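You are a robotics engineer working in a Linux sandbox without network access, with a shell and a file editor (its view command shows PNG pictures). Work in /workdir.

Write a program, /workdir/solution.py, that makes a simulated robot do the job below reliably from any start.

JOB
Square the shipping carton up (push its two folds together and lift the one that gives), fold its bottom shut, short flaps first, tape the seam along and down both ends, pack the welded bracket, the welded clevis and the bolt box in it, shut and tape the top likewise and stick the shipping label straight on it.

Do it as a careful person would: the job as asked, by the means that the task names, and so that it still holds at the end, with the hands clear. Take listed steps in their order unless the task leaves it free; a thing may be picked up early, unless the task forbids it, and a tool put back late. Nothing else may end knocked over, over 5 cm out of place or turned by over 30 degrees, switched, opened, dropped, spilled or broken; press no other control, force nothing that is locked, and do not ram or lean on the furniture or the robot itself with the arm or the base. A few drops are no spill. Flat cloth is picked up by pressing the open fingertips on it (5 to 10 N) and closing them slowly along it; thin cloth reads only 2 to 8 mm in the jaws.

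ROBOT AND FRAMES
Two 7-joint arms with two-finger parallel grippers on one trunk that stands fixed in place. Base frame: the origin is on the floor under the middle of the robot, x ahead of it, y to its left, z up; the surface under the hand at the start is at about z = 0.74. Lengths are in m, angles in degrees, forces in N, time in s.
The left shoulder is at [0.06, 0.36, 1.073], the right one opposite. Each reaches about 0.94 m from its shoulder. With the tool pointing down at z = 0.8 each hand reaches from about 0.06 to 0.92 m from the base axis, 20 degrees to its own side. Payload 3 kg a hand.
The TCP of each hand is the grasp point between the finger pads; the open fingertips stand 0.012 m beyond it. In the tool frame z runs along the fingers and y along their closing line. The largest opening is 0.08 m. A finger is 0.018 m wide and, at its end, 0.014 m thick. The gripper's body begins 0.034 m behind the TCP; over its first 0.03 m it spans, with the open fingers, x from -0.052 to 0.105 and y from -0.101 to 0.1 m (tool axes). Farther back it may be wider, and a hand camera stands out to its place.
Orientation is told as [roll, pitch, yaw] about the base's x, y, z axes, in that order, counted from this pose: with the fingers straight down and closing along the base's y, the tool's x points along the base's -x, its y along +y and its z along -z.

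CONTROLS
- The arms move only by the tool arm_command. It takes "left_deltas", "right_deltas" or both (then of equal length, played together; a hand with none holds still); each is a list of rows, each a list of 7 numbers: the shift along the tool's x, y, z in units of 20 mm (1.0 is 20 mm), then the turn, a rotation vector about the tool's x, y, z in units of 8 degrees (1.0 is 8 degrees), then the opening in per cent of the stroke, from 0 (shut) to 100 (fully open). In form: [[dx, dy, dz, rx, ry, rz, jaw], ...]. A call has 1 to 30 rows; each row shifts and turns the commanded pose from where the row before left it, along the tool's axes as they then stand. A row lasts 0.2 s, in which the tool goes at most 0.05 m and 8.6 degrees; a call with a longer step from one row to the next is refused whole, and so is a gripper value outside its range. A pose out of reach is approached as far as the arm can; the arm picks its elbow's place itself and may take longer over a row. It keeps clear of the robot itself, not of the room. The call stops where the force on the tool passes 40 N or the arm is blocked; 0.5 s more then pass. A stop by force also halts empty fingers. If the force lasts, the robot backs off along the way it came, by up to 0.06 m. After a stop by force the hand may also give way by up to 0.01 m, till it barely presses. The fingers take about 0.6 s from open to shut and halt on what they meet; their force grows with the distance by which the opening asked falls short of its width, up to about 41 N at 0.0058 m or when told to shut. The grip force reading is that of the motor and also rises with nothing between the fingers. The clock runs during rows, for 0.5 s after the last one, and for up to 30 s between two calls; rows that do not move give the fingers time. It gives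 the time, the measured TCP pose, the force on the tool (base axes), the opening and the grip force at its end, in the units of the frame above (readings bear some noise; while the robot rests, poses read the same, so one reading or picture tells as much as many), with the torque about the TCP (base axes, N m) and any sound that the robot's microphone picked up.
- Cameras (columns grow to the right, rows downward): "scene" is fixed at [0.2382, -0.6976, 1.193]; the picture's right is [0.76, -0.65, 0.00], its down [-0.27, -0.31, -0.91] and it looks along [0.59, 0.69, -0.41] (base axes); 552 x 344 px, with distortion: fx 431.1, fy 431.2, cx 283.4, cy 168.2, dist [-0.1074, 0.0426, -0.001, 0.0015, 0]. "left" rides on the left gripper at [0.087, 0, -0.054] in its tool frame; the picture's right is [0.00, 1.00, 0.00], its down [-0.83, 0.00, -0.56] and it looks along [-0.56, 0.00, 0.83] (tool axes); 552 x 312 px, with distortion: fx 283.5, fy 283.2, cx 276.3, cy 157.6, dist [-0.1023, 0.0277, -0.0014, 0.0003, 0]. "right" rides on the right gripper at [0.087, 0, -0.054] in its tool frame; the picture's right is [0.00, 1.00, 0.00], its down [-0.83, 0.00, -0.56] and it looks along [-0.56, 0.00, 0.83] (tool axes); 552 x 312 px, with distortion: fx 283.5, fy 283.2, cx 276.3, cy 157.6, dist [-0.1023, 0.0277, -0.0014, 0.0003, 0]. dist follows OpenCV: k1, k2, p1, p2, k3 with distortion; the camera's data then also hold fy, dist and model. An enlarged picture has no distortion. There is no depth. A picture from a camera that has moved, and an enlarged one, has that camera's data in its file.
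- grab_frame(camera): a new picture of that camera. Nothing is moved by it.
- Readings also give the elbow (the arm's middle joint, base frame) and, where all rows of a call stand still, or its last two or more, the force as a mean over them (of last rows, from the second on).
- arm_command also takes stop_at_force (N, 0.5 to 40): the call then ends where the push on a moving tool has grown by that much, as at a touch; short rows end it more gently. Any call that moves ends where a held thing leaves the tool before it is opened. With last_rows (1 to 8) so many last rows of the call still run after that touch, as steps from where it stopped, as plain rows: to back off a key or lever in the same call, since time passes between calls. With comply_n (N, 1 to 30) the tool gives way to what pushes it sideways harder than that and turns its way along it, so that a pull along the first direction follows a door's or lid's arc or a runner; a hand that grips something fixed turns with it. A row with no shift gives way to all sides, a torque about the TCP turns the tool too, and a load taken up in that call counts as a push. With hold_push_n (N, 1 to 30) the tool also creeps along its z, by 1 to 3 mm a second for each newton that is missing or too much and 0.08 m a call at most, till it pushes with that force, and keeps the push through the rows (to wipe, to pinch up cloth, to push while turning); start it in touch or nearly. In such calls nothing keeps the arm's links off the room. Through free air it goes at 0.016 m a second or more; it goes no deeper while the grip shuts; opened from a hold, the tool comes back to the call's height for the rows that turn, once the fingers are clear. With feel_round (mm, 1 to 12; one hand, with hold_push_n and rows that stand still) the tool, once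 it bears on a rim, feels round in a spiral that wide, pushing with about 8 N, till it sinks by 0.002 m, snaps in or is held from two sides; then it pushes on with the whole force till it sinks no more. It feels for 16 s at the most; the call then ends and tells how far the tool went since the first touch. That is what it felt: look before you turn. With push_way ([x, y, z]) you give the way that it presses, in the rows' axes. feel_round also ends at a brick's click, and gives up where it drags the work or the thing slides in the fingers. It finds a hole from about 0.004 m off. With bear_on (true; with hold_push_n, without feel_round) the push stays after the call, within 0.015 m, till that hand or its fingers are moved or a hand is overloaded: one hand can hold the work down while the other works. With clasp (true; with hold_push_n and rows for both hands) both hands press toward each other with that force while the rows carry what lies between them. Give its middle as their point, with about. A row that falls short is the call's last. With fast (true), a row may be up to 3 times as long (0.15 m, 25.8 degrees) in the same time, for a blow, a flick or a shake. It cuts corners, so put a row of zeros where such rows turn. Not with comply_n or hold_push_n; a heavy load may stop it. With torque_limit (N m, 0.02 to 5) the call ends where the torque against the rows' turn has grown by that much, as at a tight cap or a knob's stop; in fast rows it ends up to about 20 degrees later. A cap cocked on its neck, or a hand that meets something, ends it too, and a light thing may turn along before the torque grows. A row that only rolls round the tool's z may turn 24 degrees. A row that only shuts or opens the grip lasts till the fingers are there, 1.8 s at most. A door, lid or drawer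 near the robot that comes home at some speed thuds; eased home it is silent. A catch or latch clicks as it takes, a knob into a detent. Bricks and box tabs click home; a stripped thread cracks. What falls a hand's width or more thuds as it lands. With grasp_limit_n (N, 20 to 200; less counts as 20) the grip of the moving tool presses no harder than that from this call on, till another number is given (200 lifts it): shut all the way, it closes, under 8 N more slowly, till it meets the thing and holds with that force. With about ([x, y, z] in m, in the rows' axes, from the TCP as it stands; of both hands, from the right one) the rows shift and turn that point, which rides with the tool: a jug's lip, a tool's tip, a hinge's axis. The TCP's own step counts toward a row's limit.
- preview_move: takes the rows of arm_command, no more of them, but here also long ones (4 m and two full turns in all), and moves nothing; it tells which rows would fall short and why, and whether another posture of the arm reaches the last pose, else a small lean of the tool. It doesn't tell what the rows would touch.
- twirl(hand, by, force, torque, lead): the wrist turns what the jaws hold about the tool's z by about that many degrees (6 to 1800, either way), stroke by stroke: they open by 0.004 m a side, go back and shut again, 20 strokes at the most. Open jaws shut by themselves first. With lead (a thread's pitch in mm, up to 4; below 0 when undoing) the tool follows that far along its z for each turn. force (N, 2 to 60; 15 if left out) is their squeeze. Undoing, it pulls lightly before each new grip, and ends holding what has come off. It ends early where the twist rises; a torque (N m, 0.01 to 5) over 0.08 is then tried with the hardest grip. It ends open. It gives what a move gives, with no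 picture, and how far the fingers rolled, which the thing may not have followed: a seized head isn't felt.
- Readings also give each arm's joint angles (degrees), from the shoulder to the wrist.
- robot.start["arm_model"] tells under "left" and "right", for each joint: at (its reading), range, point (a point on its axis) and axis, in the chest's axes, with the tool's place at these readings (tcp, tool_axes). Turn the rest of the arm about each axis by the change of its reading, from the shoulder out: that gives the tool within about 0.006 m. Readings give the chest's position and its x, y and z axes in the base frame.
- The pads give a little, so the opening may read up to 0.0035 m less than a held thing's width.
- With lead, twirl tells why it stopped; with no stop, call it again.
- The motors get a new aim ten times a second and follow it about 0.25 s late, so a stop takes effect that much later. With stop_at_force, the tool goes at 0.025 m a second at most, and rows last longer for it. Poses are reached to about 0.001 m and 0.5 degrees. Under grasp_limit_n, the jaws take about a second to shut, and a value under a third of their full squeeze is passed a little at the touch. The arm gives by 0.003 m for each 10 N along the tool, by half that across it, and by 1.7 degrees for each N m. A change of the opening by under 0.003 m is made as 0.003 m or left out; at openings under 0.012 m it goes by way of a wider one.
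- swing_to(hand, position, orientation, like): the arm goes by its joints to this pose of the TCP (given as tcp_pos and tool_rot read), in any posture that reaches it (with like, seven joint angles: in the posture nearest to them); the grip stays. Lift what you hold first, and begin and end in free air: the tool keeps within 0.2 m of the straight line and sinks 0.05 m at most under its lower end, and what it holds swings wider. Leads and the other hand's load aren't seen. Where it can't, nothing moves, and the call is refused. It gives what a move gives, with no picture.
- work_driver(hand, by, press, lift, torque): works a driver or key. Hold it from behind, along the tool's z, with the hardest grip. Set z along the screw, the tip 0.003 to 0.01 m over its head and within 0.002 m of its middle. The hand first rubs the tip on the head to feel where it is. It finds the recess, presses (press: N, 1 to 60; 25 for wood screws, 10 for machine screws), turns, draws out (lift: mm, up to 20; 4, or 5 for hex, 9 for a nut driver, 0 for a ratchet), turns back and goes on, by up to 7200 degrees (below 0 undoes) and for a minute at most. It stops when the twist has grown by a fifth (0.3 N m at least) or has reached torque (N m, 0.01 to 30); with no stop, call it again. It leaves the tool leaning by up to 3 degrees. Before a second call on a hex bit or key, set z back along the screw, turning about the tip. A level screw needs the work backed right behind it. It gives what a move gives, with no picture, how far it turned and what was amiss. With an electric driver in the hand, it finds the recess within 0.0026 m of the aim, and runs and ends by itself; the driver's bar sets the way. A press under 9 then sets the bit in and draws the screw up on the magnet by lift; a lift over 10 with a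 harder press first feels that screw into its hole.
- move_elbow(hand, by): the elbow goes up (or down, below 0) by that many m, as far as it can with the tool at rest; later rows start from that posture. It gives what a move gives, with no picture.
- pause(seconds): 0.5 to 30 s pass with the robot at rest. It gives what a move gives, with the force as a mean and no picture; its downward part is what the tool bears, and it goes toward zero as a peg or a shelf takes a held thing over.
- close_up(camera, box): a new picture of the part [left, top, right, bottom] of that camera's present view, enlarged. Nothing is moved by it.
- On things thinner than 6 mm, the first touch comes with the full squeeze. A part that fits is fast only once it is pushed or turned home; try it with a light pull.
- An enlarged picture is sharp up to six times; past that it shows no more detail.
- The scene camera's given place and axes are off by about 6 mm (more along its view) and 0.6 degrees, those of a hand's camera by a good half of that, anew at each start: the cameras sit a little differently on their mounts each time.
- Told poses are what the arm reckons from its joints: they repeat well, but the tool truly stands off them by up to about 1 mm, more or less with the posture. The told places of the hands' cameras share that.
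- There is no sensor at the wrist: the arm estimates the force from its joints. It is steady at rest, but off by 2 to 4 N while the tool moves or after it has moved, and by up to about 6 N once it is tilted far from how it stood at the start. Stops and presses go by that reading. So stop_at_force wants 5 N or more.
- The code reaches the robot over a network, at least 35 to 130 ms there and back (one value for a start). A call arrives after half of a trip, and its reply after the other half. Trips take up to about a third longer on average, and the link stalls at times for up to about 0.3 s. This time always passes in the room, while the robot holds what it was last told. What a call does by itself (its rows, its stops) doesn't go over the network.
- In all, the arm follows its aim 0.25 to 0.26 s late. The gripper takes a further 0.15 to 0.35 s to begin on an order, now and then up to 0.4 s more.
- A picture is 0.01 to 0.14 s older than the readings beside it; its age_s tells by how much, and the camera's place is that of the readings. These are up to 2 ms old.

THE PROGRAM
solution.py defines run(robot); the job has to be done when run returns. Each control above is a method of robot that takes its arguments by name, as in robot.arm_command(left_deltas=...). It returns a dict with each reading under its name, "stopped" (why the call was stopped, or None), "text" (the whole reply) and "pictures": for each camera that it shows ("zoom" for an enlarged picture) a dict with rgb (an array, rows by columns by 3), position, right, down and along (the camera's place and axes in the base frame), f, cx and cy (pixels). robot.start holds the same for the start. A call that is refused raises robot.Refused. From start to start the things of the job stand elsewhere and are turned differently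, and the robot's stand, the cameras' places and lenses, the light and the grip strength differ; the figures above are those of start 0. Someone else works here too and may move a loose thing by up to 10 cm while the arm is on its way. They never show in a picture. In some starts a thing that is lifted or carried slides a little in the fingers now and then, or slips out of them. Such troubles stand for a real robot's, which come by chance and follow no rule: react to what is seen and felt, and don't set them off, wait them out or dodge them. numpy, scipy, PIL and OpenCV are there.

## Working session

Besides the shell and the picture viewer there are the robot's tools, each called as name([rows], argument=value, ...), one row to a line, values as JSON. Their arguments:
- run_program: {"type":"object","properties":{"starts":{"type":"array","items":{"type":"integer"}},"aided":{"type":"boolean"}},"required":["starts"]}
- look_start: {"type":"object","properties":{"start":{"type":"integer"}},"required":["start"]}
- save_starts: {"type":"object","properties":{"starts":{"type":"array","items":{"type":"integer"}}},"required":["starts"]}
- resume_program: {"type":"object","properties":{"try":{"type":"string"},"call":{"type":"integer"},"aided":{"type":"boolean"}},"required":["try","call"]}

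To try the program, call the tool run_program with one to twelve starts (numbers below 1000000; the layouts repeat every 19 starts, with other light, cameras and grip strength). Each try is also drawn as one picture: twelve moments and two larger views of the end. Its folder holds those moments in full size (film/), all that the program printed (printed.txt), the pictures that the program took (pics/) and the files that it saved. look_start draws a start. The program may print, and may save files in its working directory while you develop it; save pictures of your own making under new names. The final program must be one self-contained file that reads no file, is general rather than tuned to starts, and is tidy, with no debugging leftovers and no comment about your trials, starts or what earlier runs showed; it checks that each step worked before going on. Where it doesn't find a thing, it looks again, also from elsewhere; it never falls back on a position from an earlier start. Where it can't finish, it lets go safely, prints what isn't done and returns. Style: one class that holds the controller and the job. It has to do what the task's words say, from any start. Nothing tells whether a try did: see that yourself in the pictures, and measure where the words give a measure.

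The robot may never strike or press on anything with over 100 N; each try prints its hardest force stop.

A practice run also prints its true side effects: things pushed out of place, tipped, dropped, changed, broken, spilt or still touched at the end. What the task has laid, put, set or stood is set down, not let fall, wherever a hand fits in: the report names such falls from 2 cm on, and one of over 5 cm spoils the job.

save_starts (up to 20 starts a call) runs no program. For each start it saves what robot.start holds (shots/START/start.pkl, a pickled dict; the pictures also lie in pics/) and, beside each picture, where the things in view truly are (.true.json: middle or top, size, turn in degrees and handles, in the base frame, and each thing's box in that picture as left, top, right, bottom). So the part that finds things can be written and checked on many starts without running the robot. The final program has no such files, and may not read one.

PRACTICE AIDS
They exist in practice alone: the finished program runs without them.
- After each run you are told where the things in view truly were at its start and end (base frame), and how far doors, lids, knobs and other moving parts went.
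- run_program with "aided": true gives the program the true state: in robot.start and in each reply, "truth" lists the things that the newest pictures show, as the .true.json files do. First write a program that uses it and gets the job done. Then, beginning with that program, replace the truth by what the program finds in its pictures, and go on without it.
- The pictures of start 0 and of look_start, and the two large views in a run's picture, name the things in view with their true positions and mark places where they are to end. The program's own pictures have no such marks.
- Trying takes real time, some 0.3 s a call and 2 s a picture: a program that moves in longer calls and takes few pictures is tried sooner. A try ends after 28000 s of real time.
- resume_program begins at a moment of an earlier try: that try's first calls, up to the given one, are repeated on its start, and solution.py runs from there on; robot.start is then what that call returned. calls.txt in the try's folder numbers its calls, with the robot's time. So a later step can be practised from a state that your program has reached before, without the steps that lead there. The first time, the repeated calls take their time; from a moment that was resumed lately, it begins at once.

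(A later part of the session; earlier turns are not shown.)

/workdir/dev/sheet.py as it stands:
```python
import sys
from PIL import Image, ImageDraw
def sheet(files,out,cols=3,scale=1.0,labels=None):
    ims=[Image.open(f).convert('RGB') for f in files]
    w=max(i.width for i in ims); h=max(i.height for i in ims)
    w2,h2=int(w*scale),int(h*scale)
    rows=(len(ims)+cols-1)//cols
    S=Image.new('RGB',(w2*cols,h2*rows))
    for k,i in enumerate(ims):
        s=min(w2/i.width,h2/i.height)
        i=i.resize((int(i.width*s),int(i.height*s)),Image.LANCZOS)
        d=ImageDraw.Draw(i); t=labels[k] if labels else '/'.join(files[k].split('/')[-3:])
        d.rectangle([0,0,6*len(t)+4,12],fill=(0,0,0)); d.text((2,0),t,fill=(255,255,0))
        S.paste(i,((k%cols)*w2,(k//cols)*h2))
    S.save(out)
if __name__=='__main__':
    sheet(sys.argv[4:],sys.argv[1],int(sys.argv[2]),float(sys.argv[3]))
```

run_program(starts=[0], aided=true)

```text
start 0: the program ran to its end; ended at 12 s after 16 calls; force stops 0; side effects: none; picture: runs/002_start0/film.png
truly, at the start (base frame, m): shipping carton middle [0.73, -0.075, 0.742], turned -90.0 degrees; welded bracket middle [0.712, 0.127, 0.759], turned -101.0 degrees; shipping carton inside top [0.685, -0.075, 0.818], turned -90.0 degrees; welded clevis middle [0.706, 0.284, 0.759], turned 32.0 degrees; bolt box middle [0.587, 0.106, 0.756], turned 147.0 degrees; shipping label middle [0.82, 0.14, 0.815], turned -90.0 degrees; shipping carton back bottom flap middle [0.641, -0.225, 0.751], turned to 0.0 degrees (shut 90.0, open 0.0); shipping carton right bottom flap middle [0.645, -0.26, 0.744], turned to -0.0 degrees (shut 90.0, open 0.0); shipping carton back wall middle [0.73, -0.225, 0.751], turned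 to 178.0 degrees (shut 90.0, open 0.0); shipping carton right wall middle [0.73, -0.26, 0.744], turned to 2.0 degrees (shut 90.0, open 0.0); shipping carton front bottom flap middle [0.641, -0.075, 0.742], turned to 0.0 degrees (shut 90.0, open 0.0); shipping carton left bottom flap middle [0.645, -0.04, 0.748], turned to 0.0 degrees (shut 90.0, open 0.0); shipping carton back top flap middle [0.819, -0.225, 0.751], turned to 0.0 degrees (shut 90.0, open 0.0); shipping carton right top flap middle [0.815, -0.26, 0.744], turned to -0.0 degrees (shut 90.0, open 0.0); label feeder middle [0.846, 0.14, 0.777], turned -90.0 degrees; shipping carton left wall middle [0.73, -0.04, 0.748], turned to 2.0 degrees (shut 90.0, open 0.0)
truly, at the end (base frame, m): shipping carton middle [0.73, -0.075, 0.742], turned -90.0 degrees; welded bracket middle [0.712, 0.127, 0.759], turned -101.0 degrees; welded clevis middle [0.706, 0.284, 0.759], turned 32.0 degrees; bolt box middle [0.587, 0.106, 0.756], turned 147.0 degrees; shipping label middle [0.82, 0.14, 0.815], turned -90.0 degrees; red tape gun middle [0.744, -0.456, 0.769], turned 10.0 degrees; label feeder middle [0.846, 0.14, 0.777], turned -90.0 degrees; shipping carton right bottom flap middle [0.645, -0.26, 0.744], turned to -0.0 degrees (shut 90.0, open 0.0); shipping carton back bottom flap middle [0.641, -0.225, 0.751], turned to 0.0 degrees (shut 90.0, open 0.0); shipping carton right wall middle [0.73, -0.26, 0.744], turned to 2.0 degrees (shut 90.0, open 0.0); shipping carton left wall middle [0.73, -0.04, 0.748], turned to 2.0 degrees (shut 90.0, open 0.0); shipping carton left bottom flap middle [0.645, -0.04, 0.748], turned to 0.0 degrees (shut 90.0, open 0.0); shipping carton back wall middle [0.73, -0.225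, 0.751], turned to 178.0 degrees (shut 90.0, open 0.0); shipping carton left top flap middle [0.815, -0.04, 0.748], turned to 0.0 degrees (shut 90.0, open 0.0); shipping carton front bottom flap middle [0.641, -0.075, 0.742], turned to 0.0 degrees (shut 90.0, open 0.0); shipping carton right top flap middle [0.815, -0.26, 0.744], turned to -0.0 degrees (shut 90.0, open 0.0)
truly, parts that move: shipping carton back bottom flap turns from 90 (shut) to 0 (open) degrees: 0 at the start, 0 to 0 on the way, 0 at the end; shipping carton right bottom flap turns from 90 (shut) to 0 (open) degrees: -0 at the start, -0 to -0 on the way, -0 at the end; shipping carton back wall turns from 90 (shut) to 0 (open) degrees: 178 at the start, 178 to 178 on the way, 178 at the end; shipping carton right wall turns from 90 (shut) to 0 (open) degrees: 2 at the start, 2 to 2 on the way, 2 at the end; shipping carton front bottom flap turns from 90 (shut) to 0 (open) degrees: 0 at the start, 0 to 0 on the way, 0 at the end; shipping carton left bottom flap turns from 90 (shut) to 0 (open) degrees: 0 at the start, 0 to 0 on the way, 0 at the end; shipping carton back top flap turns from 90 (shut) to 0 (open) degrees: 0 at the start, 0 to 0 on the way, 0 at the end; shipping carton right top flap turns from 90 (shut) to 0 (open) degrees: -0 at the start, -0 to -0 on the way, -0 at the end
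0.16, -0.05]
left_width: 0.08
left_gripper_force: 0.1
left_joint angles: [5.2, 7.7, 4.2, 118.5, -0.7, 53.9, 9.8]
left_elbow: [0.183, 0.3431, 1.375]
right_tcp_pos: [0.6204, -0.4197, 0.8598]
right_tool_rot: [-0.2, -20.0, 0.3]
right_force: [-1.7, 0.1, -0.3]
right_ft_torque: [0.1, 0.01, 0.04]
right_width: 0.08
right_gripper_force: 0.1
right_joint angles: [-21.9, 20.0, 13.0, 137.0, -14.3, 3.9, 3.5]
right_elbow: [0.2369, -0.411, 1.343]
right joints allow a turn about the tool's z of: [170.0, -250.0]
chest position: [0.0001, 0.0, 1.0731]
chest axes: [[1.0, 0.0, 0.0], [0.0, 1.0, 0.0], [0.0, 0.0, 1.0]]
['stopped', 'text', 'time_s', 'left_tcp_pos', 'left_tool_rot', 'left_force', 'left_ft_torque', 'left_width', 'left_gripper_force', 'left_joint angles', 'left_elbow', 'right_tcp_pos', 'right_tool_rot', 'right_force', 'right_ft_torque', 'right_width', 'right_gripper_force', 'right_joint angles', 'right_elbow', "right joints allow a turn about the tool's z of", 'chest position', 'chest axes', 'truth', 'pictures'] []
1.23 times; it has an f, cx and cy of its own {'position': array([ 0.5216, -0.4188,  0.8801]), 'right': array([-0.0027,  1.    , -0.0032]), 'down': array([0.5845, 0.0041, 0.8114]), 'along': array([ 8.114e-01,  4.000e-04, -5.845e-01]), 'f': 350.0, 'cx': 312.0, 'cy': 207.2, 'age_s': 0.08, 'rgb': (315, 552, 3)}
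time_s: 12.1
left_tcp_pos: [0.6995, 0.1407, 0.9006]
left_tool_rot: [0.1, -10.0, 0.2]
left_force: [-0.8, 2.1, 0.3]
left_ft_torque: [-0.17, -0.02, -0.01]
left_width: 0.08
left_gripper_force: 0.0
left_joint angles: [15.3, 29.8, 4.3, 105.7, -9.5, 35.5, 26.4]
left_elbow: [0.279, 0.2941, 1.306]
right_tcp_pos: [0.6209, -0.4191, 0.8601]
right_tool_rot: [-0.2, -20.0, 0.3]
right_force: [0.7, -0.1, 1.0]
right_ft_torque: [0.16, 0.22, 0.1]
right_width: 0.08
right_gripper_force: 0.0
right_joint angles: [-21.7, 20.0, 12.9, 136.9, -14.3, 3.9, 3.6]
right_elbow: [0.238, -0.411, 1.3419]
left joints allow a turn about the tool's z of: [260.0, -130.0]
chest position: [-0.0, 0.0002, 1.0731]
chest axes: [[1.0, 0.0, 0.0001], [0.0, 1.0, -0.0002], [-0.0001, 0.0002, 1.0]]
['stopped', 'text', 'time_s', 'left_tcp_pos', 'left_tool_rot', 'left_force', 'left_ft_torque', 'left_width', 'left_gripper_force', 'left_joint angles', 'left_elbow', 'right_tcp_pos', 'right_tool_rot', 'right_force', 'right_ft_torque', 'right_width', 'right_gripper_force', 'right_joint angles', 'right_elbow', "left joints allow a turn about the tool's z of", 'chest position', 'chest axes', 'truth', 'pictures'] []
```

```bash
cd /workdir; ls runs/002_start0 runs/002_start0/*/; cat runs/002_start0/calls.txt | cut -c1-200; head -40 runs/002_start0/printed.txt | cut -c1-400; cd runs/002_start0; python3 ../../dev/sheet.py ../../out/a.png 3 1 $(find . -name 'z_*.png' -o -name 'p_*.png' | sort)
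```

```text
runs/002_start0:
calls.txt
film
film.png
p_card.png
p_feed.png
p_gun.png
p_gun3.png
p_gun4.png
pics
printed.txt
solution.py
z_card.png
z_card2.png
z_gun.png
z_gun2.png
z_gun4.png
z_items.png

runs/002_start0/film/:
00_0s.png
01_0s.png
02_5s.png
03_5s.png
04_5s.png
05_5s.png
06_10s.png
07_10s.png
08_10s.png
09_10s.png
10_12s.png
11_12s.png

runs/002_start0/pics/:
000_left.json
000_left.png
000_right.json
000_right.png
000_scene.json
000_scene.png
001_zoom.json
001_zoom.png
002_zoom.json
002_zoom.png
003_zoom.json
003_zoom.png
005_right.json
005_right.png
006_zoom.json
006_zoom.png
009_right.json
009_right.png
010_zoom.json
010_zoom.png
012_right.json
012_right.png
014_right.json
014_right.png
015_zoom.json
015_zoom.png
018_left.json
018_left.png
1 0.1 s close_up
2 0.3 s close_up
3 0.6 s close_up
4 2.5 s arm_command
5 2.6 s grab_frame
6 2.8 s close_up
7 5.3 s arm_command
8 5.4 s grab_frame
9 5.6 s close_up
10 7.4 s arm_command
11 7.5 s grab_frame
12 10.0 s arm_command
13 10.1 s grab_frame
14 10.4 s close_up
15 12.1 s arm_command
16 12.2 s grab_frame
1.85 times; it has an f, cx and cy of its own {'position': array([ 0.2382, -0.6976,  1.193 ]), 'right': array([ 0.7611, -0.6486,  0.    ]), 'down': array([-0.2666, -0.3129, -0.9116]), 'along': array([ 0.5913,  0.6938, -0.4111]), 'f': 799.6, 'cx': -5.2, 'cy': 227.5, 'age_s': 0.083, 'rgb': (347, 552, 3)}
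2.73 times; it has an f, cx and cy of its own {'position': array([ 0.2382, -0.6976,  1.193 ]), 'right': array([ 0.7611, -0.6486,  0.    ]), 'down': array([-0.2666, -0.3129, -0.9116]), 'along': array([ 0.5913,  0.6938, -0.4111]), 'f': 1176.5, 'cx': -208.5, 'cy': -156.2, 'age_s': 0.075, 'rgb': (347, 552, 3)}
3.40 times; it has an f, cx and cy of its own {'position': array([ 0.2382, -0.6976,  1.193 ]), 'right': array([ 0.7611, -0.6486,  0.    ]), 'down': array([-0.2666, -0.3129, -0.9116]), 'along': array([ 0.5913,  0.6938, -0.4111]), 'f': 1467.4, 'cx': 495.3, 'cy': 166.8, 'age_s': 0.091, 'rgb': (347, 552, 3)}
time_s: 2.5
left_tcp_pos: [0.6231, 0.268, 1.0077]
left_tool_rot: [0.0, 0.1, 0.0]
left_force: [-0.2, 0.2, -0.5]
left_ft_torque: [-0.24, 0.11, -0.09]
left_width: 0.08
left_gripper_force: 0.1
left_joint angles: [5.2, 7.7, 4.2, 118.6, -0.7, 53.9, 9.8]
left_elbow: [0.183, 0.3431, 1.375]
right_tcp_pos: [0.7994, -0.1999, 0.9798]
right_tool_rot: [0.0, -34.9, -0.1]
right_force: [-1.1, 0.2, 0.4]
right_ft_torque: [0.02, 0.17, -0.02]
right_width: 0.08
right_gripper_force: 0.1
right_joint angles: [15.8, 30.5, -4.8, 101.9, -19.4, 14.3, 29.9]
right_elbow: [0.2841, -0.304, 1.3039]
right joints allow a turn about the tool's z of: [140.0, -260.0]
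chest position: [0.0003, 0.0, 1.0731]
chest axes: [[1.0, 0.0001, -0.0001], [-0.0001, 1.0, 0.0], [0.0001, 0.0, 1.0]]
['stopped', 'text', 'time_s', 'left_tcp_pos', 'left_tool_rot', 'left_force', 'left_ft_torque', 'left_width', 'left_gripper_force', 'left_joint angles', 'left_elbow', 'right_tcp_pos', 'right_tool_rot', 'right_force', 'right_ft_torque', 'right_width', 'right_gripper_force', 'right_joint angles', 'right_elbow', "right joints allow a turn about the tool's z of", 'chest position', 'chest axes', 'truth'
1.50 times; it has an f, cx and cy of its own {'position': array([ 0.6979, -0.1999,  0.9736]), 'right': array([ 2.7e-03,  1.0e+00, -4.0e-04]), 'down': array([ 3.556e-01, -7.000e-04,  9.346e-01]), 'along': array([ 0.9346, -0.0027, -0.3556]), 'f': 424.2, 'cx': 278.2, 'cy': 248.8, 'age_s': 0.09, 'rgb': (315, 552, 3)}
time_s: 5.3
left_tcp_pos: [0.6229, 0.2671, 1.0077]
left_tool_rot: [0.0, 0.1, -0.1]
left_force: [-0.5, 0.1, -0.3]
left_ft_torque: [-0.15, 0.08, -0.12]
left_width: 0.08
left_gripper_force: 0.0
left_joint angles: [5.2, 7.7, 4.2, 118.5, -0.7, 53.9, 9.8]
left_elbow: [0.183, 0.3431, 1.375]
right_tcp_pos: [0.7003, -0.4709, 0.9298]
right_tool_rot: [0.2, 25.1, 0.2]
right_force: [0.2, -0.6, 0.1]
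right_ft_torque: [0.16, 0.1, 0.13]
right_width: 0.08
right_gripper_force: 0.1
```

View /workdir/out/a.png

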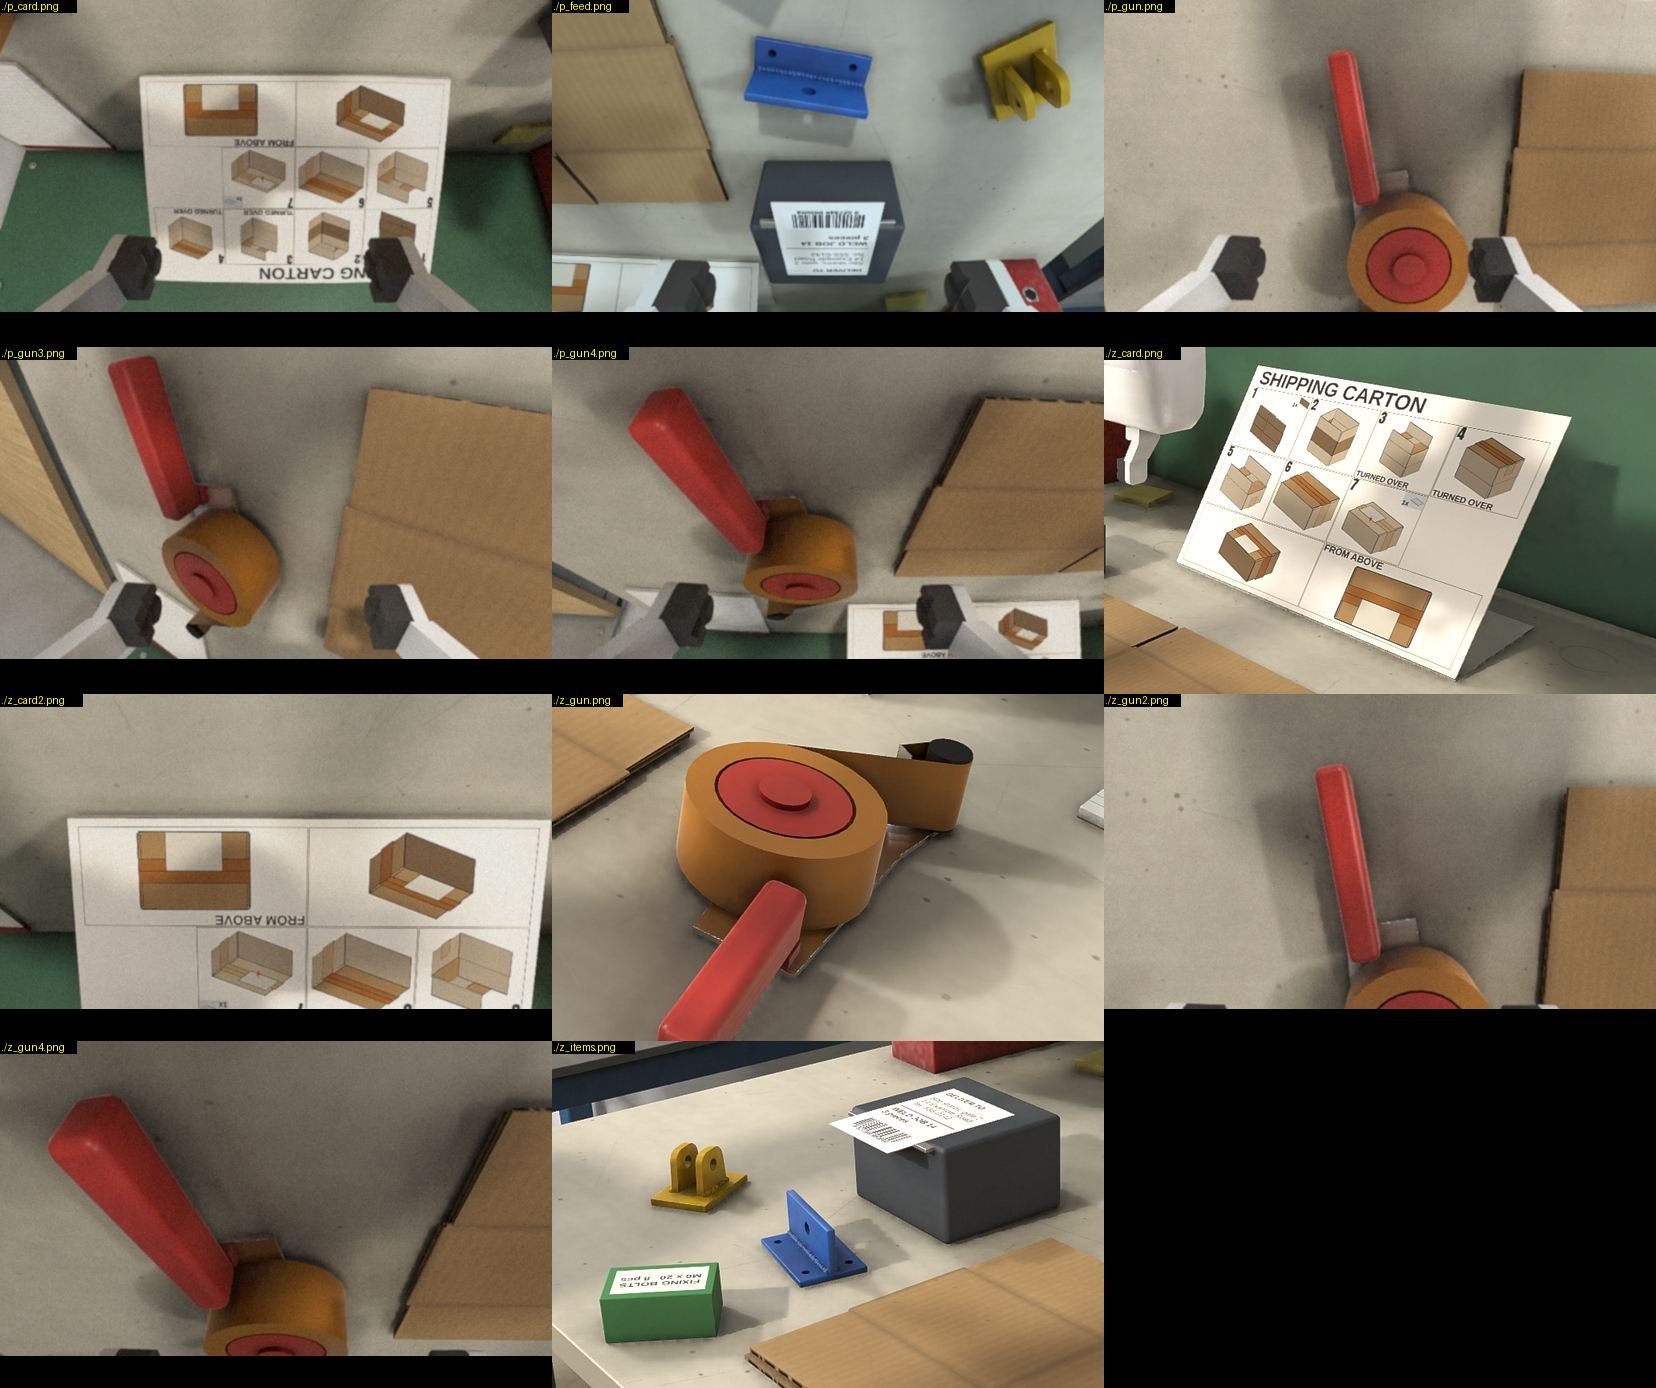

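View /workdir/runs/002_start0/film.png

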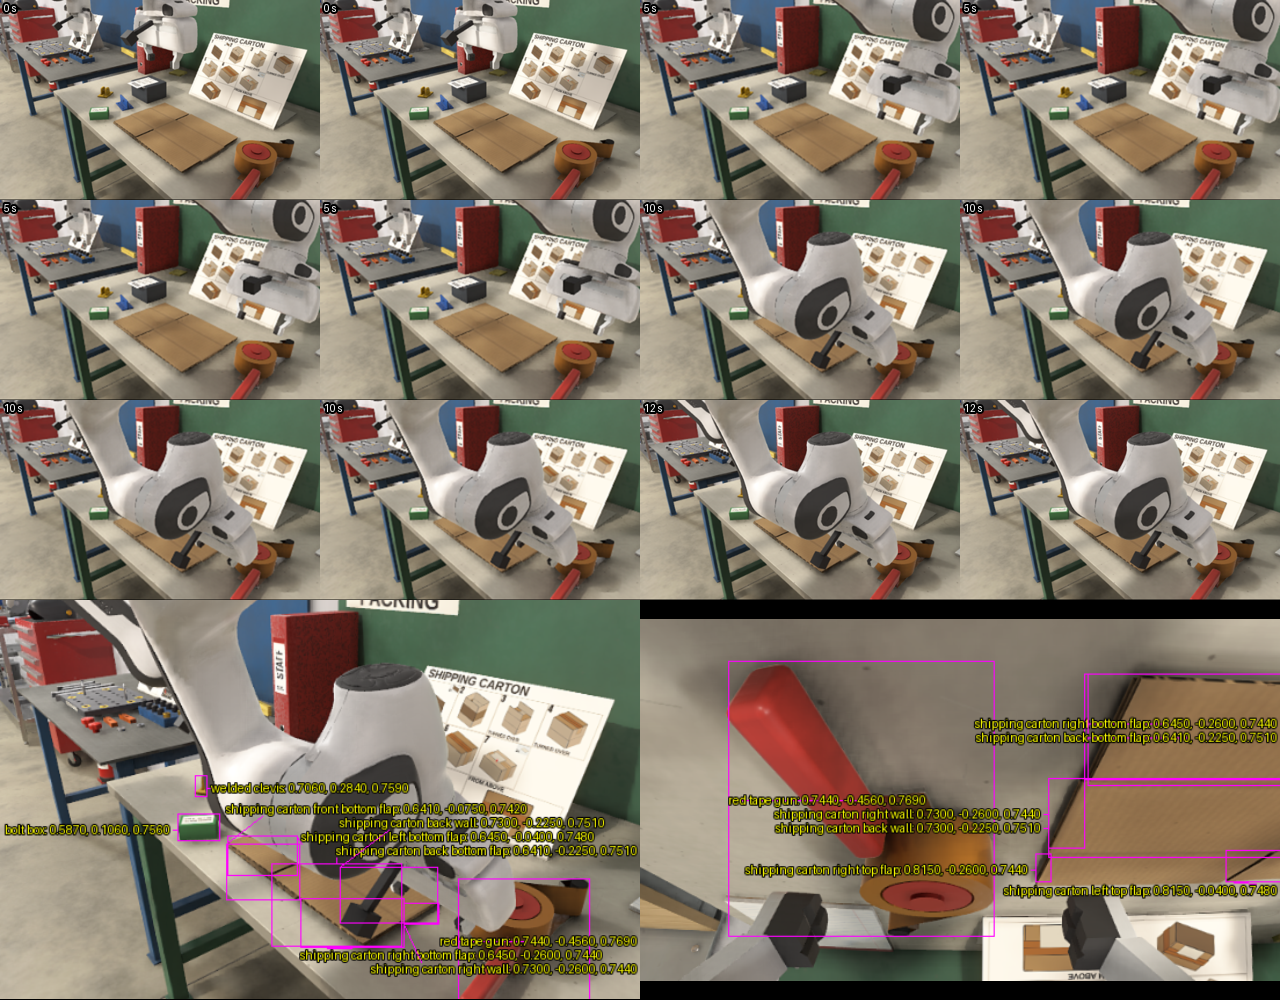

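```bash
cd /workdir; cat > dev/lib0.py <<'E'
import numpy as np, pickle, json, cv2
from PIL import Image
from scipy.spatial.transform import Rotation as Rot
np.set_printoptions(precision=4,suppress=True,linewidth=160)
R0=np.diag([-1.,1,-1])
def rpy(r): return Rot.from_euler('xyz',r,degrees=True).as_matrix()@R0
def unit(v): v=np.array(v,float); return v/np.linalg.norm(v)
def frame(z,y):
    z=unit(z); y=np.array(y,float); y=unit(y-z*(y@z)); return np.column_stack([np.cross(y,z),y,z])
def rot(axis,deg): return Rot.from_rotvec(unit(axis)*np.radians(deg)).as_matrix()
CAM_P=np.array([0.087,0,-0.054]); CAM_R=np.array([[0,1,0],[-0.8276,0,-0.5613],[-0.5613,0,0.8276]]).T
class J:
    def __init__(s,robot):
        s.r=robot; s.s=robot.start; s.jaw={h:100*s.s[h+'_width']/.08 for h in('left','right')}
        for h in s.jaw:
            if s.s[h+'_gripper_force']>10: s.jaw[h]=0
            s.jaw[h]=float(np.clip(s.jaw[h],0,100))
    def pose(s,h): return np.array(s.s[h+'_tcp_pos']),rpy(s.s[h+'_tool_rot'])
    def rows(s,h,way,jaw=None,step=.04,turn=8):
        p0,Ra=s.pose(h); rows=[]
        if jaw is not None: s.jaw[h]=jaw
        for p,R in way:
            p=p0 if p is None else np.array(p,float); R=Ra if R is None else R
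            rv=Rot.from_matrix(Ra.T@R).as_rotvec()
            n=int(max(1,np.ceil(np.linalg.norm(p-p0)/step-1e-6),np.ceil(np.degrees(np.linalg.norm(rv))/turn-1e-6)))
            Rc=Ra
            for i in range(n):
                rows.append([float(v) for v in [*(Rc.T@(p-p0)/n/.02),*(np.degrees(rv)/n/8),s.jaw[h]]])
                Rc=Rc@Rot.from_rotvec(rv/n).as_matrix()
            p0,Ra=p,R
        return rows
    def show(s,h,tag=''):
        d=s.s; print(f"{tag} t={d['time_s']} {h} p={d[h+'_tcp_pos']} r={d[h+'_tool_rot']} F={d[h+'_force']} T={d[h+'_ft_torque']} w={d[h+'_width']} g={d[h+'_gripper_force']} q={d[h+'_joint angles']} stop={d['stopped']}", *[l for l in d['text'].split('\n') if not l.startswith(('left_','right_','time_s','chest','left joints','right joints'))])
    def path(s,h,way,jaw=None,step=.04,turn=8,tag='',**k):
        rows=s.rows(h,way,jaw,step,turn)
        for i in range(0,len(rows),30):
            s.s=s.r.arm_command(**{h+'_deltas':rows[i:i+30]},**k)
            if s.s['stopped']: break
        s.show(h,tag); return s.s['stopped']
    def go(s,h,p=None,R=None,**k): return s.path(h,[(p,R)],**k)
    def grip(s,h,jaw,**k): return s.go(h,jaw=jaw,tag='grip',**k)
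    def swing(s,h,p,R,like=None):
        o=Rot.from_matrix(R@R0.T).as_euler('xyz',degrees=True)
        k={} if like is None else dict(like=[float(v) for v in like])
        s.s=s.r.swing_to(hand=h,position=[float(v) for v in p],orientation=[float(v) for v in o],**k); s.show(h,'swing')
    def save(s,p,name):
        Image.fromarray(p['rgb']).save(name+'.png')
        json.dump({k:(v.tolist() if hasattr(v,'tolist') else v) for k,v in p.items() if k!='rgb'},open(name+'.json','w'))
    def zoom(s,cam,box,name):
        r=s.r.close_up(camera=cam,box=[int(b) for b in box]); s.save(r['pictures']['zoom'],'v_'+name); s.last=r; return r['pictures']['zoom']
    def pic(s,cam,name):
        r=s.r.grab_frame(camera=cam); s.save(r['pictures'][cam],'v_'+name); s.last=r; return r['pictures'][cam]
    def truth(s,*names,short=False):
        for t in s.last.get('truth',[]):
            if any(n in t['name'] for n in names):
                if short and 'now' in t: print('   ',t['name'],t['now'],end=';')
                else: print('   ',{k:v for k,v in t.items() if k!='box'})
        if short: print()
    def look_pose(s,eye,at,right):
        a=unit(np.array(at)-eye); r=np.array(right,float); r=unit(r-a*(a@r)); C=np.column_stack([r,np.cross(a,r),a])
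        R=C@CAM_R.T; return np.array(eye)-R@CAM_P,R
    def zoom_at(s,cam,at,size,name):
        if cam=='scene': c=s.r.start['pictures']['scene'] if 'scene' in s.r.start.get('pictures',{}) else s.pic('scene','sc'); P,C,f,cx,cy=c['position'],np.column_stack([c['right'],c['down'],c['along']]),c['f'],c['cx'],c['cy']; H=344
        else:
            p,R=s.pose(cam); P=p+R@CAM_P; C=R@CAM_R; f,cx,cy=283.5,276,157;H=312
        v=C.T@(np.array(at)-P); x=v[:2]/v[2]; x=x*(1-0.1*(x@x)); u,w=f*x[0]+cx,f*x[1]+cy; hw=f*size/v[2]/2; hh=hw*H/552
        return s.zoom(cam,[max(0,u-hw),max(0,w-hh),min(552,u+hw),min(H,w+hh)],name)
E
cat > dev/mk.sh <<'E'
#!/bin/bash
# usage: mk.sh < experiment
cat /workdir/dev/lib0.py - > /workdir/solution.py
E
cat > dev/v.sh <<'E'
#!/bin/bash
# contact sheet of v_*.png of the newest run
d=${RUN:-$(ls -d /workdir/runs/*/ | sort | tail -1)}; cd $d; cut -c1-${W:-260} printed.txt | tail -${N:-60}
python3 /workdir/dev/sheet.py /workdir/out/a.png ${1:-3} ${2:-1} $(ls v_*.png | sort)
E
chmod +x dev/*.sh
dev/mk.sh <<'E'
def run(robot):
    j=J(robot); h='right'
    j.go(h,[0.84,-0.16,0.98],rpy([0,-35,0]))
    j.zoom_at(h,[1.05,-0.17,0.79],.2,'a0'); j.zoom_at(h,[1.05,-0.04,0.79],.2,'a1')
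    j.zoom_at(h,[1.09,-0.12,0.87],.25,'a2')
    head=np.array([0.85,-0.47,0.765])
    j.go(h,*j.look_pose([0.85,-0.47,1.0],[0.83,-0.47,0.76],[0,1,0]))
    j.pic(h,'b0'); j.truth('tape')
    j.zoom_at(h,head,.13,'b1')
    j.zoom_at(h,[0.76,-0.46,0.76],.22,'b2')
    j.go(h,*j.look_pose([0.80,-0.28,0.9],head,[1,0,0]))
    j.pic(h,'c0');j.zoom_at(h,head,.15,'c1'); j.zoom_at(h,[0.72,-0.46,0.76],.2,'c2')
    j.go(h,[0.75,-0.45,1.0],rpy([0,0,0]))
    j.go(h,*j.look_pose([0.80,-0.66,0.9],head,[-1,0,0]))
    j.pic(h,'d0');j.zoom_at(h,head,.15,'d1'); j.zoom_at(h,[0.68,-0.46,0.76],.24,'d2')
E
```

```text
(no output)
```

run_program(starts=[0], aided=true)

```text
start 0: the program ran to its end; ended at 15 s after 17 calls; force stops 0; side effects: none; picture: runs/003_start0/film.png
truly, at the start (base frame, m): shipping carton middle [0.73, -0.075, 0.742], turned -90.0 degrees; welded bracket middle [0.712, 0.127, 0.759], turned -101.0 degrees; shipping carton inside top [0.685, -0.075, 0.818], turned -90.0 degrees; welded clevis middle [0.706, 0.284, 0.759], turned 32.0 degrees; bolt box middle [0.587, 0.106, 0.756], turned 147.0 degrees; shipping label middle [0.82, 0.14, 0.815], turned -90.0 degrees; shipping carton back bottom flap middle [0.641, -0.225, 0.751], turned to 0.0 degrees (shut 90.0, open 0.0); shipping carton right bottom flap middle [0.645, -0.26, 0.744], turned to -0.0 degrees (shut 90.0, open 0.0); shipping carton back wall middle [0.73, -0.225, 0.751], turned to 178.0 degrees (shut 90.0, open 0.0); shipping carton right wall middle [0.73, -0.26, 0.744], turned to 2.0 degrees (shut 90.0, open 0.0); shipping carton front bottom flap middle [0.641, -0.075, 0.742], turned to 0.0 degrees (shut 90.0, open 0.0); shipping carton left bottom flap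 middle [0.645, -0.04, 0.748], turned to 0.0 degrees (shut 90.0, open 0.0); shipping carton back top flap middle [0.819, -0.225, 0.751], turned to 0.0 degrees (shut 90.0, open 0.0); shipping carton right top flap middle [0.815, -0.26, 0.744], turned to -0.0 degrees (shut 90.0, open 0.0); label feeder middle [0.846, 0.14, 0.777], turned -90.0 degrees; shipping carton left wall middle [0.73, -0.04, 0.748], turned to 2.0 degrees (shut 90.0, open 0.0)
truly, at the end (base frame, m): shipping carton middle [0.73, -0.075, 0.742], turned -90.0 degrees; welded bracket middle [0.712, 0.127, 0.759], turned -101.0 degrees; welded clevis middle [0.706, 0.284, 0.759], turned 32.0 degrees; bolt box middle [0.587, 0.106, 0.756], turned 147.0 degrees; shipping label middle [0.82, 0.14, 0.815], turned -90.0 degrees; red tape gun middle [0.744, -0.456, 0.769], turned 10.0 degrees; notepad middle [1.11, -0.65, 0.744], turned -94.0 degrees; shipping carton right top flap middle [0.815, -0.26, 0.744], turned to -0.0 degrees (shut 90.0, open 0.0); shipping carton right wall middle [0.73, -0.26, 0.744], turned to 2.0 degrees (shut 90.0, open 0.0); label feeder middle [0.846, 0.14, 0.777], turned -90.0 degrees; shipping carton back top flap middle [0.819, -0.225, 0.751], turned to 0.0 degrees (shut 90.0, open 0.0); shipping carton back wall middle [0.73, -0.225, 0.751], turned to 178.0 degrees (shut 90.0, open 0.0); shipping carton right bottom flap middle [0.645, -0.26, 0.744], turned to -0.0 degrees (shut 90.0, open 0.0); shipping carton left bottom flap middle [0.645, -0.04, 0.748], turned to 0.0 degrees (shut 90.0, open 0.0); shipping carton back bottom flap middle [0.641, -0.225, 0.751], turned to 0.0 degrees (shut 90.0, open 0.0); shipping carton left wall middle [0.73, -0.04, 0.748],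 turned to 2.0 degrees (shut 90.0, open 0.0)
truly, parts that move: shipping carton back bottom flap turns from 90 (shut) to 0 (open) degrees: 0 at the start, 0 to 0 on the way, 0 at the end; shipping carton right bottom flap turns from 90 (shut) to 0 (open) degrees: -0 at the start, -0 to -0 on the way, -0 at the end; shipping carton back wall turns from 90 (shut) to 0 (open) degrees: 178 at the start, 178 to 178 on the way, 178 at the end; shipping carton right wall turns from 90 (shut) to 0 (open) degrees: 2 at the start, 2 to 2 on the way, 2 at the end; shipping carton front bottom flap turns from 90 (shut) to 0 (open) degrees: 0 at the start, 0 to 0 on the way, 0 at the end; shipping carton left bottom flap turns from 90 (shut) to 0 (open) degrees: 0 at the start, 0 to 0 on the way, 0 at the end; shipping carton back top flap turns from 90 (shut) to 0 (open) degrees: 0 at the start, 0 to 0 on the way, 0 at the end; shipping carton right top flap turns from 90 (shut) to 0 (open) degrees: -0 at the start, -0 to -0 on the way, -0 at the end
 t=1.8 right p=[0.8395, -0.1603, 0.9809] r=[-0.1, -34.7, 0.0] F=[-0.7, -0.9, 2.7] T=[0.11, 0.25, 0.11] w=0.08 g=0.1 q=[17.3, 38.5, -3.7, 87.9, -18.1, 20.9, 30.1] stop=None
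 t=4.5 right p=[0.8603, -0.3093, 0.9421] r=[0.2, 0.3, 0.1] F=[0.0, -0.6, -0.4] T=[0.21, 0.07, 0.18] w=0.08 g=0.1 q=[2.4, 71.3, 4.8, 23.1, -4.3, 86.0, 4.2] stop=None right hand out of reach, approached as far as the arm can: row 5 (row 5: the arm is stretched; short by 0.007 m and 2.0 degrees)
    {'name': 'red tape gun', 'centre': [0.744, -0.456, 0.769], 'size': [0.307, 0.125, 0.058], 'yaw': 10.0, 'tilt': 0, 'foot_top_z': [0.74, 0.798], 'handles': [[0.655, -0.489, 0.769]]}
 t=8.3 right p=[0.8195, -0.3779, 0.8822] r=[7.6, -21.0, -83.1] F=[-0.8, 0.7, -0.7] T=[-0.02, 0.03, 0.1] w=0.08 g=0.1 q=[18.5, 48.2, -21.9, 81.7, -6.3, 43.6, 90.7] stop=None
 t=11.9 right p=[0.7503, -0.4501, 0.9997] r=[0.1, 0.3, 0.6] F=[-0.7, -0.2, -1.0] T=[0.18, 0.09, 0.03] w=0.08 g=0.0 q=[-9.0, 29.9, 1.9, 86.8, -1.0, 63.6, -7.4] stop=None
 t=14.6 right p=[0.8197, -0.5629, 0.8817] r=[-7.6, -21.1, 82.6] F=[-0.6, -0.8, -0.6] T=[0.32, 0.16, 0.01] w=0.08 g=0.2 q=[-33.0, 58.2, 22.9, 62.5, 3.3, 58.7, -103.8] stop=None
```

```bash
cd /workdir; dev/v.sh
```

```text
 t=1.8 right p=[0.8395, -0.1603, 0.9809] r=[-0.1, -34.7, 0.0] F=[-0.7, -0.9, 2.7] T=[0.11, 0.25, 0.11] w=0.08 g=0.1 q=[17.3, 38.5, -3.7, 87.9, -18.1, 20.9, 30.1] stop=None
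 t=4.5 right p=[0.8603, -0.3093, 0.9421] r=[0.2, 0.3, 0.1] F=[0.0, -0.6, -0.4] T=[0.21, 0.07, 0.18] w=0.08 g=0.1 q=[2.4, 71.3, 4.8, 23.1, -4.3, 86.0, 4.2] stop=None right hand out of reach, approached as far as the arm can: row 5 (row 5: the arm is stretched; 
    {'name': 'red tape gun', 'centre': [0.744, -0.456, 0.769], 'size': [0.307, 0.125, 0.058], 'yaw': 10.0, 'tilt': 0, 'foot_top_z': [0.74, 0.798], 'handles': [[0.655, -0.489, 0.769]]}
 t=8.3 right p=[0.8195, -0.3779, 0.8822] r=[7.6, -21.0, -83.1] F=[-0.8, 0.7, -0.7] T=[-0.02, 0.03, 0.1] w=0.08 g=0.1 q=[18.5, 48.2, -21.9, 81.7, -6.3, 43.6, 90.7] stop=None
 t=11.9 right p=[0.7503, -0.4501, 0.9997] r=[0.1, 0.3, 0.6] F=[-0.7, -0.2, -1.0] T=[0.18, 0.09, 0.03] w=0.08 g=0.0 q=[-9.0, 29.9, 1.9, 86.8, -1.0, 63.6, -7.4] stop=None
 t=14.6 right p=[0.8197, -0.5629, 0.8817] r=[-7.6, -21.1, 82.6] F=[-0.6, -0.8, -0.6] T=[0.32, 0.16, 0.01] w=0.08 g=0.2 q=[-33.0, 58.2, 22.9, 62.5, 3.3, 58.7, -103.8] stop=None
```

View /workdir/out/a.png

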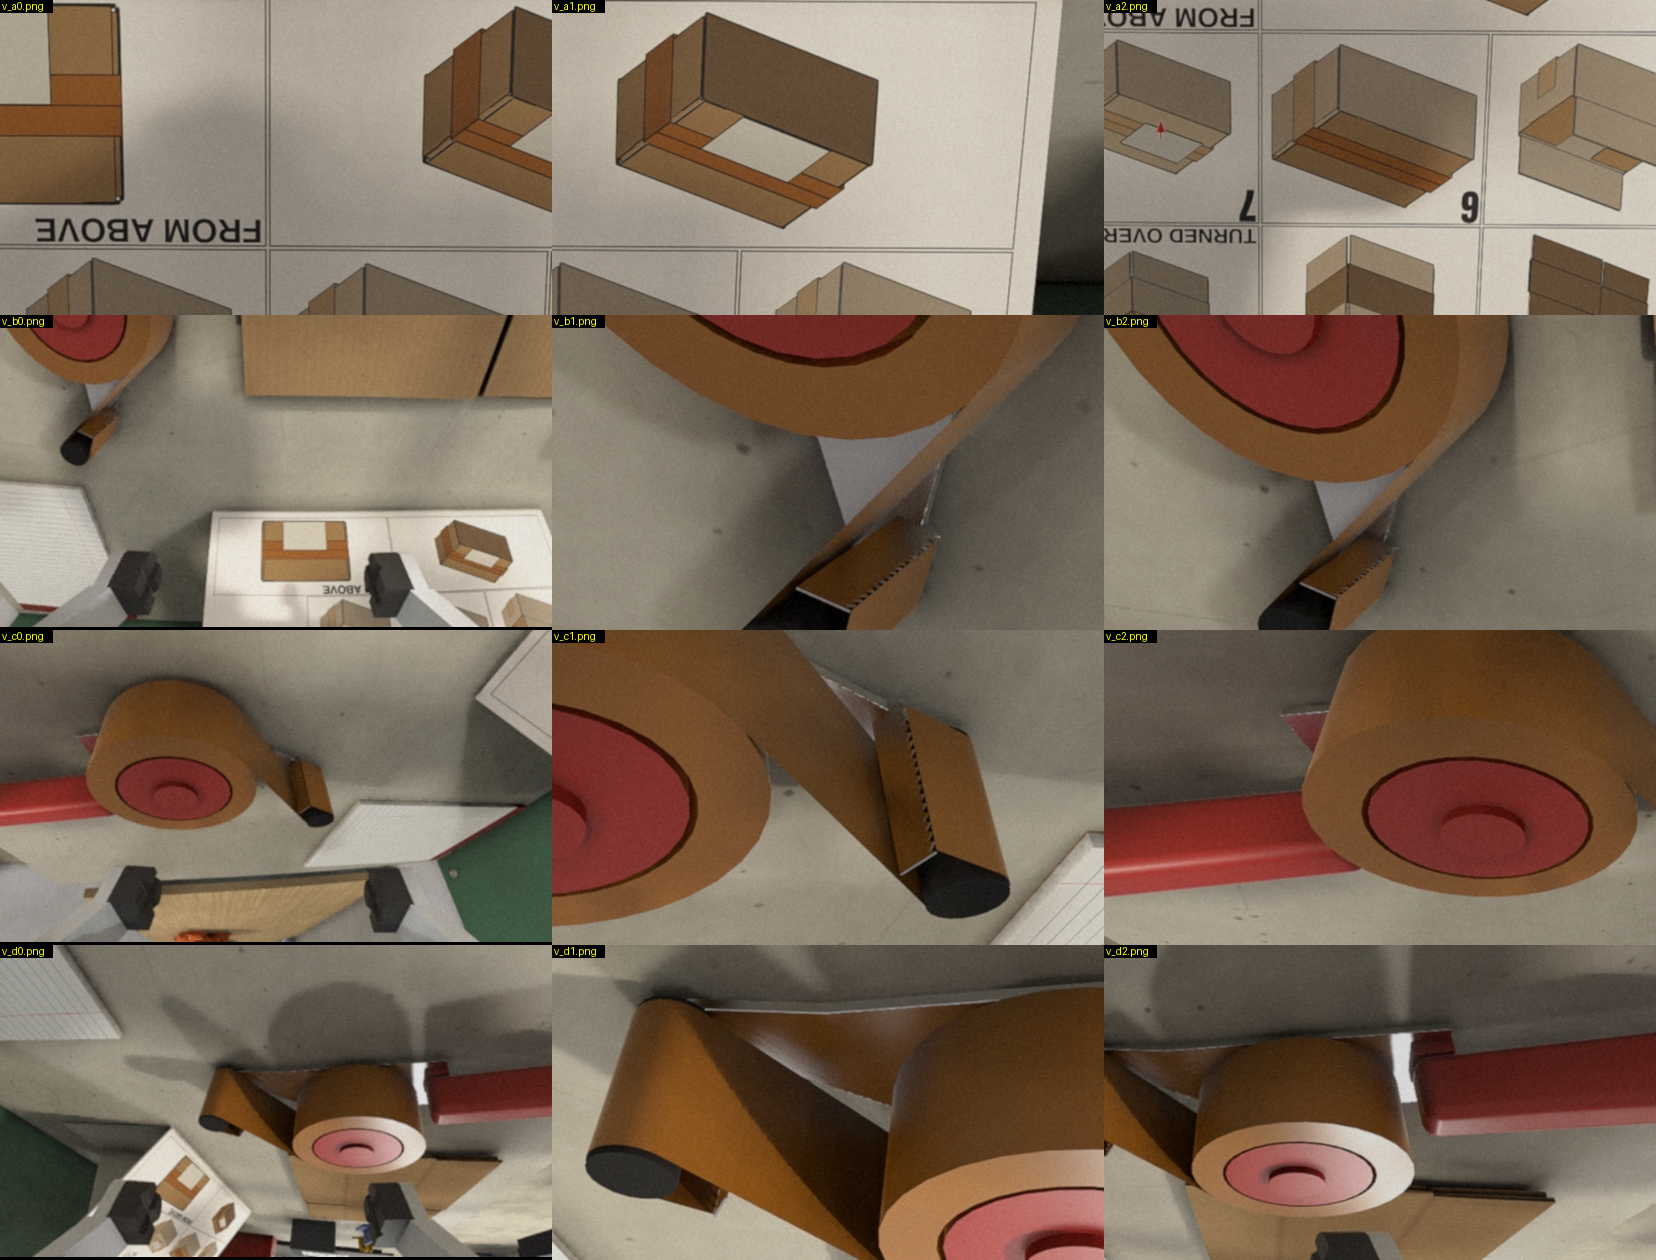

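```bash
cd /workdir; cat > dev/vis.py <<'E'
import numpy as np, json, cv2
from PIL import Image
def load(name):
    name=name.replace('.png','')
    p=json.load(open(name+'.json')); p={k:(np.array(v) if isinstance(v,list) else v) for k,v in p.items()}
    p['rgb']=np.array(Image.open(name+'.png').convert('RGB')); return p
def project(p,X):
    X=np.asarray(X,float); v=(X-p['position'])@np.column_stack([p['right'],p['down'],p['along']])
    x=v[...,0]/v[...,2]; y=v[...,1]/v[...,2]
    if 'dist' in p:
        k1,k2,p1,p2,k3=p['dist']; r=x*x+y*y; g=1+k1*r+k2*r*r+k3*r**3
        x,y=x*g+2*p1*x*y+p2*(r+2*x*x),y*g+p1*(r+2*y*y)+2*p2*x*y
    return np.stack([p['f']*x+p['cx'],p.get('fy',p['f'])*y+p['cy']],-1)
def ray(p,uv):
    K=np.array([[p['f'],0,p['cx']],[0,p.get('fy',p['f']),p['cy']],[0,0,1]])
    x=cv2.undistortPoints(np.array(uv,float).reshape(-1,1,2),K,np.array(p.get('dist',np.zeros(5)),float)).reshape(-1,2)
    d=np.c_[x,np.ones(len(x))]@np.array([p['right'],p['down'],p['along']]); return d/np.linalg.norm(d,axis=1,keepdims=True)
def tri(obs):
    A=np.zeros((3,3));b=np.zeros(3)
    for p,uv in obs:
        d=ray(p,[uv])[0]; M=np.eye(3)-np.outer(d,d); A+=M; b+=M@p['position']
    return np.linalg.solve(A,b)
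def ortho(p,o,ex,ey,xr,yr,res=0.0004,grid=0.01):
    xs=np.arange(xr[0],xr[1],res); ys=np.arange(yr[1],yr[0],-res)
    X=np.array(o)+xs[None,:,None]*np.array(ex)+ys[:,None,None]*np.array(ey)
    uv=project(p,X).astype(np.float32)
    im=cv2.remap(p['rgb'],uv[...,0],uv[...,1],cv2.INTER_CUBIC)
    if grid:
        ov=im.copy()
        for g in np.arange(np.ceil(xr[0]/grid),xr[1]/grid):
            c=int(round((g*grid-xr[0])/res)); cv2.line(ov,(c,0),(c,len(ys)),(0,255,255),1); cv2.putText(im,str(int(round(g*grid*1000))),(c-8,10),0,.3,(255,255,255))
        for g in np.arange(np.ceil(yr[0]/grid),yr[1]/grid):
            c=int(round((yr[1]-g*grid)/res)); cv2.line(ov,(0,c),(len(xs),c),(0,255,255),1); cv2.putText(im,str(int(round(g*grid*1000))),(0,c+3),0,.3,(255,255,255))
        im=cv2.addWeighted(im,.75,ov,.25,0)
    return im
E
dev/mk.sh <<'E'
def run(robot):
    j=J(robot); h='right'
    head=np.array([0.87,-0.44,0.795])
    j.go(h,[0.7,-0.4,1.0],rpy([0,0,-90]))
    j.go(h,*j.look_pose([0.76,-0.455,1.04],[0.76,-0.455,0.76],[0,-1,0]))
    j.pic(h,'b0')
    j.zoom_at(h,[0.76,-0.455,0.795],.34,'b1')
    j.go(h,*j.look_pose([0.87,-0.44,0.97],head,[0,-1,0]))
    j.zoom_at(h,head,.16,'b2')
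    j.go(h,*j.look_pose([0.66,-0.48,0.99],[0.66,-0.48,0.76],[0,-1,0]))
    j.zoom_at(h,[0.66,-0.48,0.79],.24,'b3')
    j.go(h,[0.7,-0.4,1.0],rpy([0,0,-90]))
    j.go(h,[0.7,-0.4,1.0],rpy([0,0,0]))
    j.go(h,*j.look_pose([0.64,-0.68,0.86],[0.66,-0.48,0.76],[-1,0,0]))
    j.zoom_at(h,[0.66,-0.48,0.77],.22,'d1')
    j.zoom_at(h,[0.80,-0.45,0.77],.22,'d2')
E
```

```text
(no output)
```

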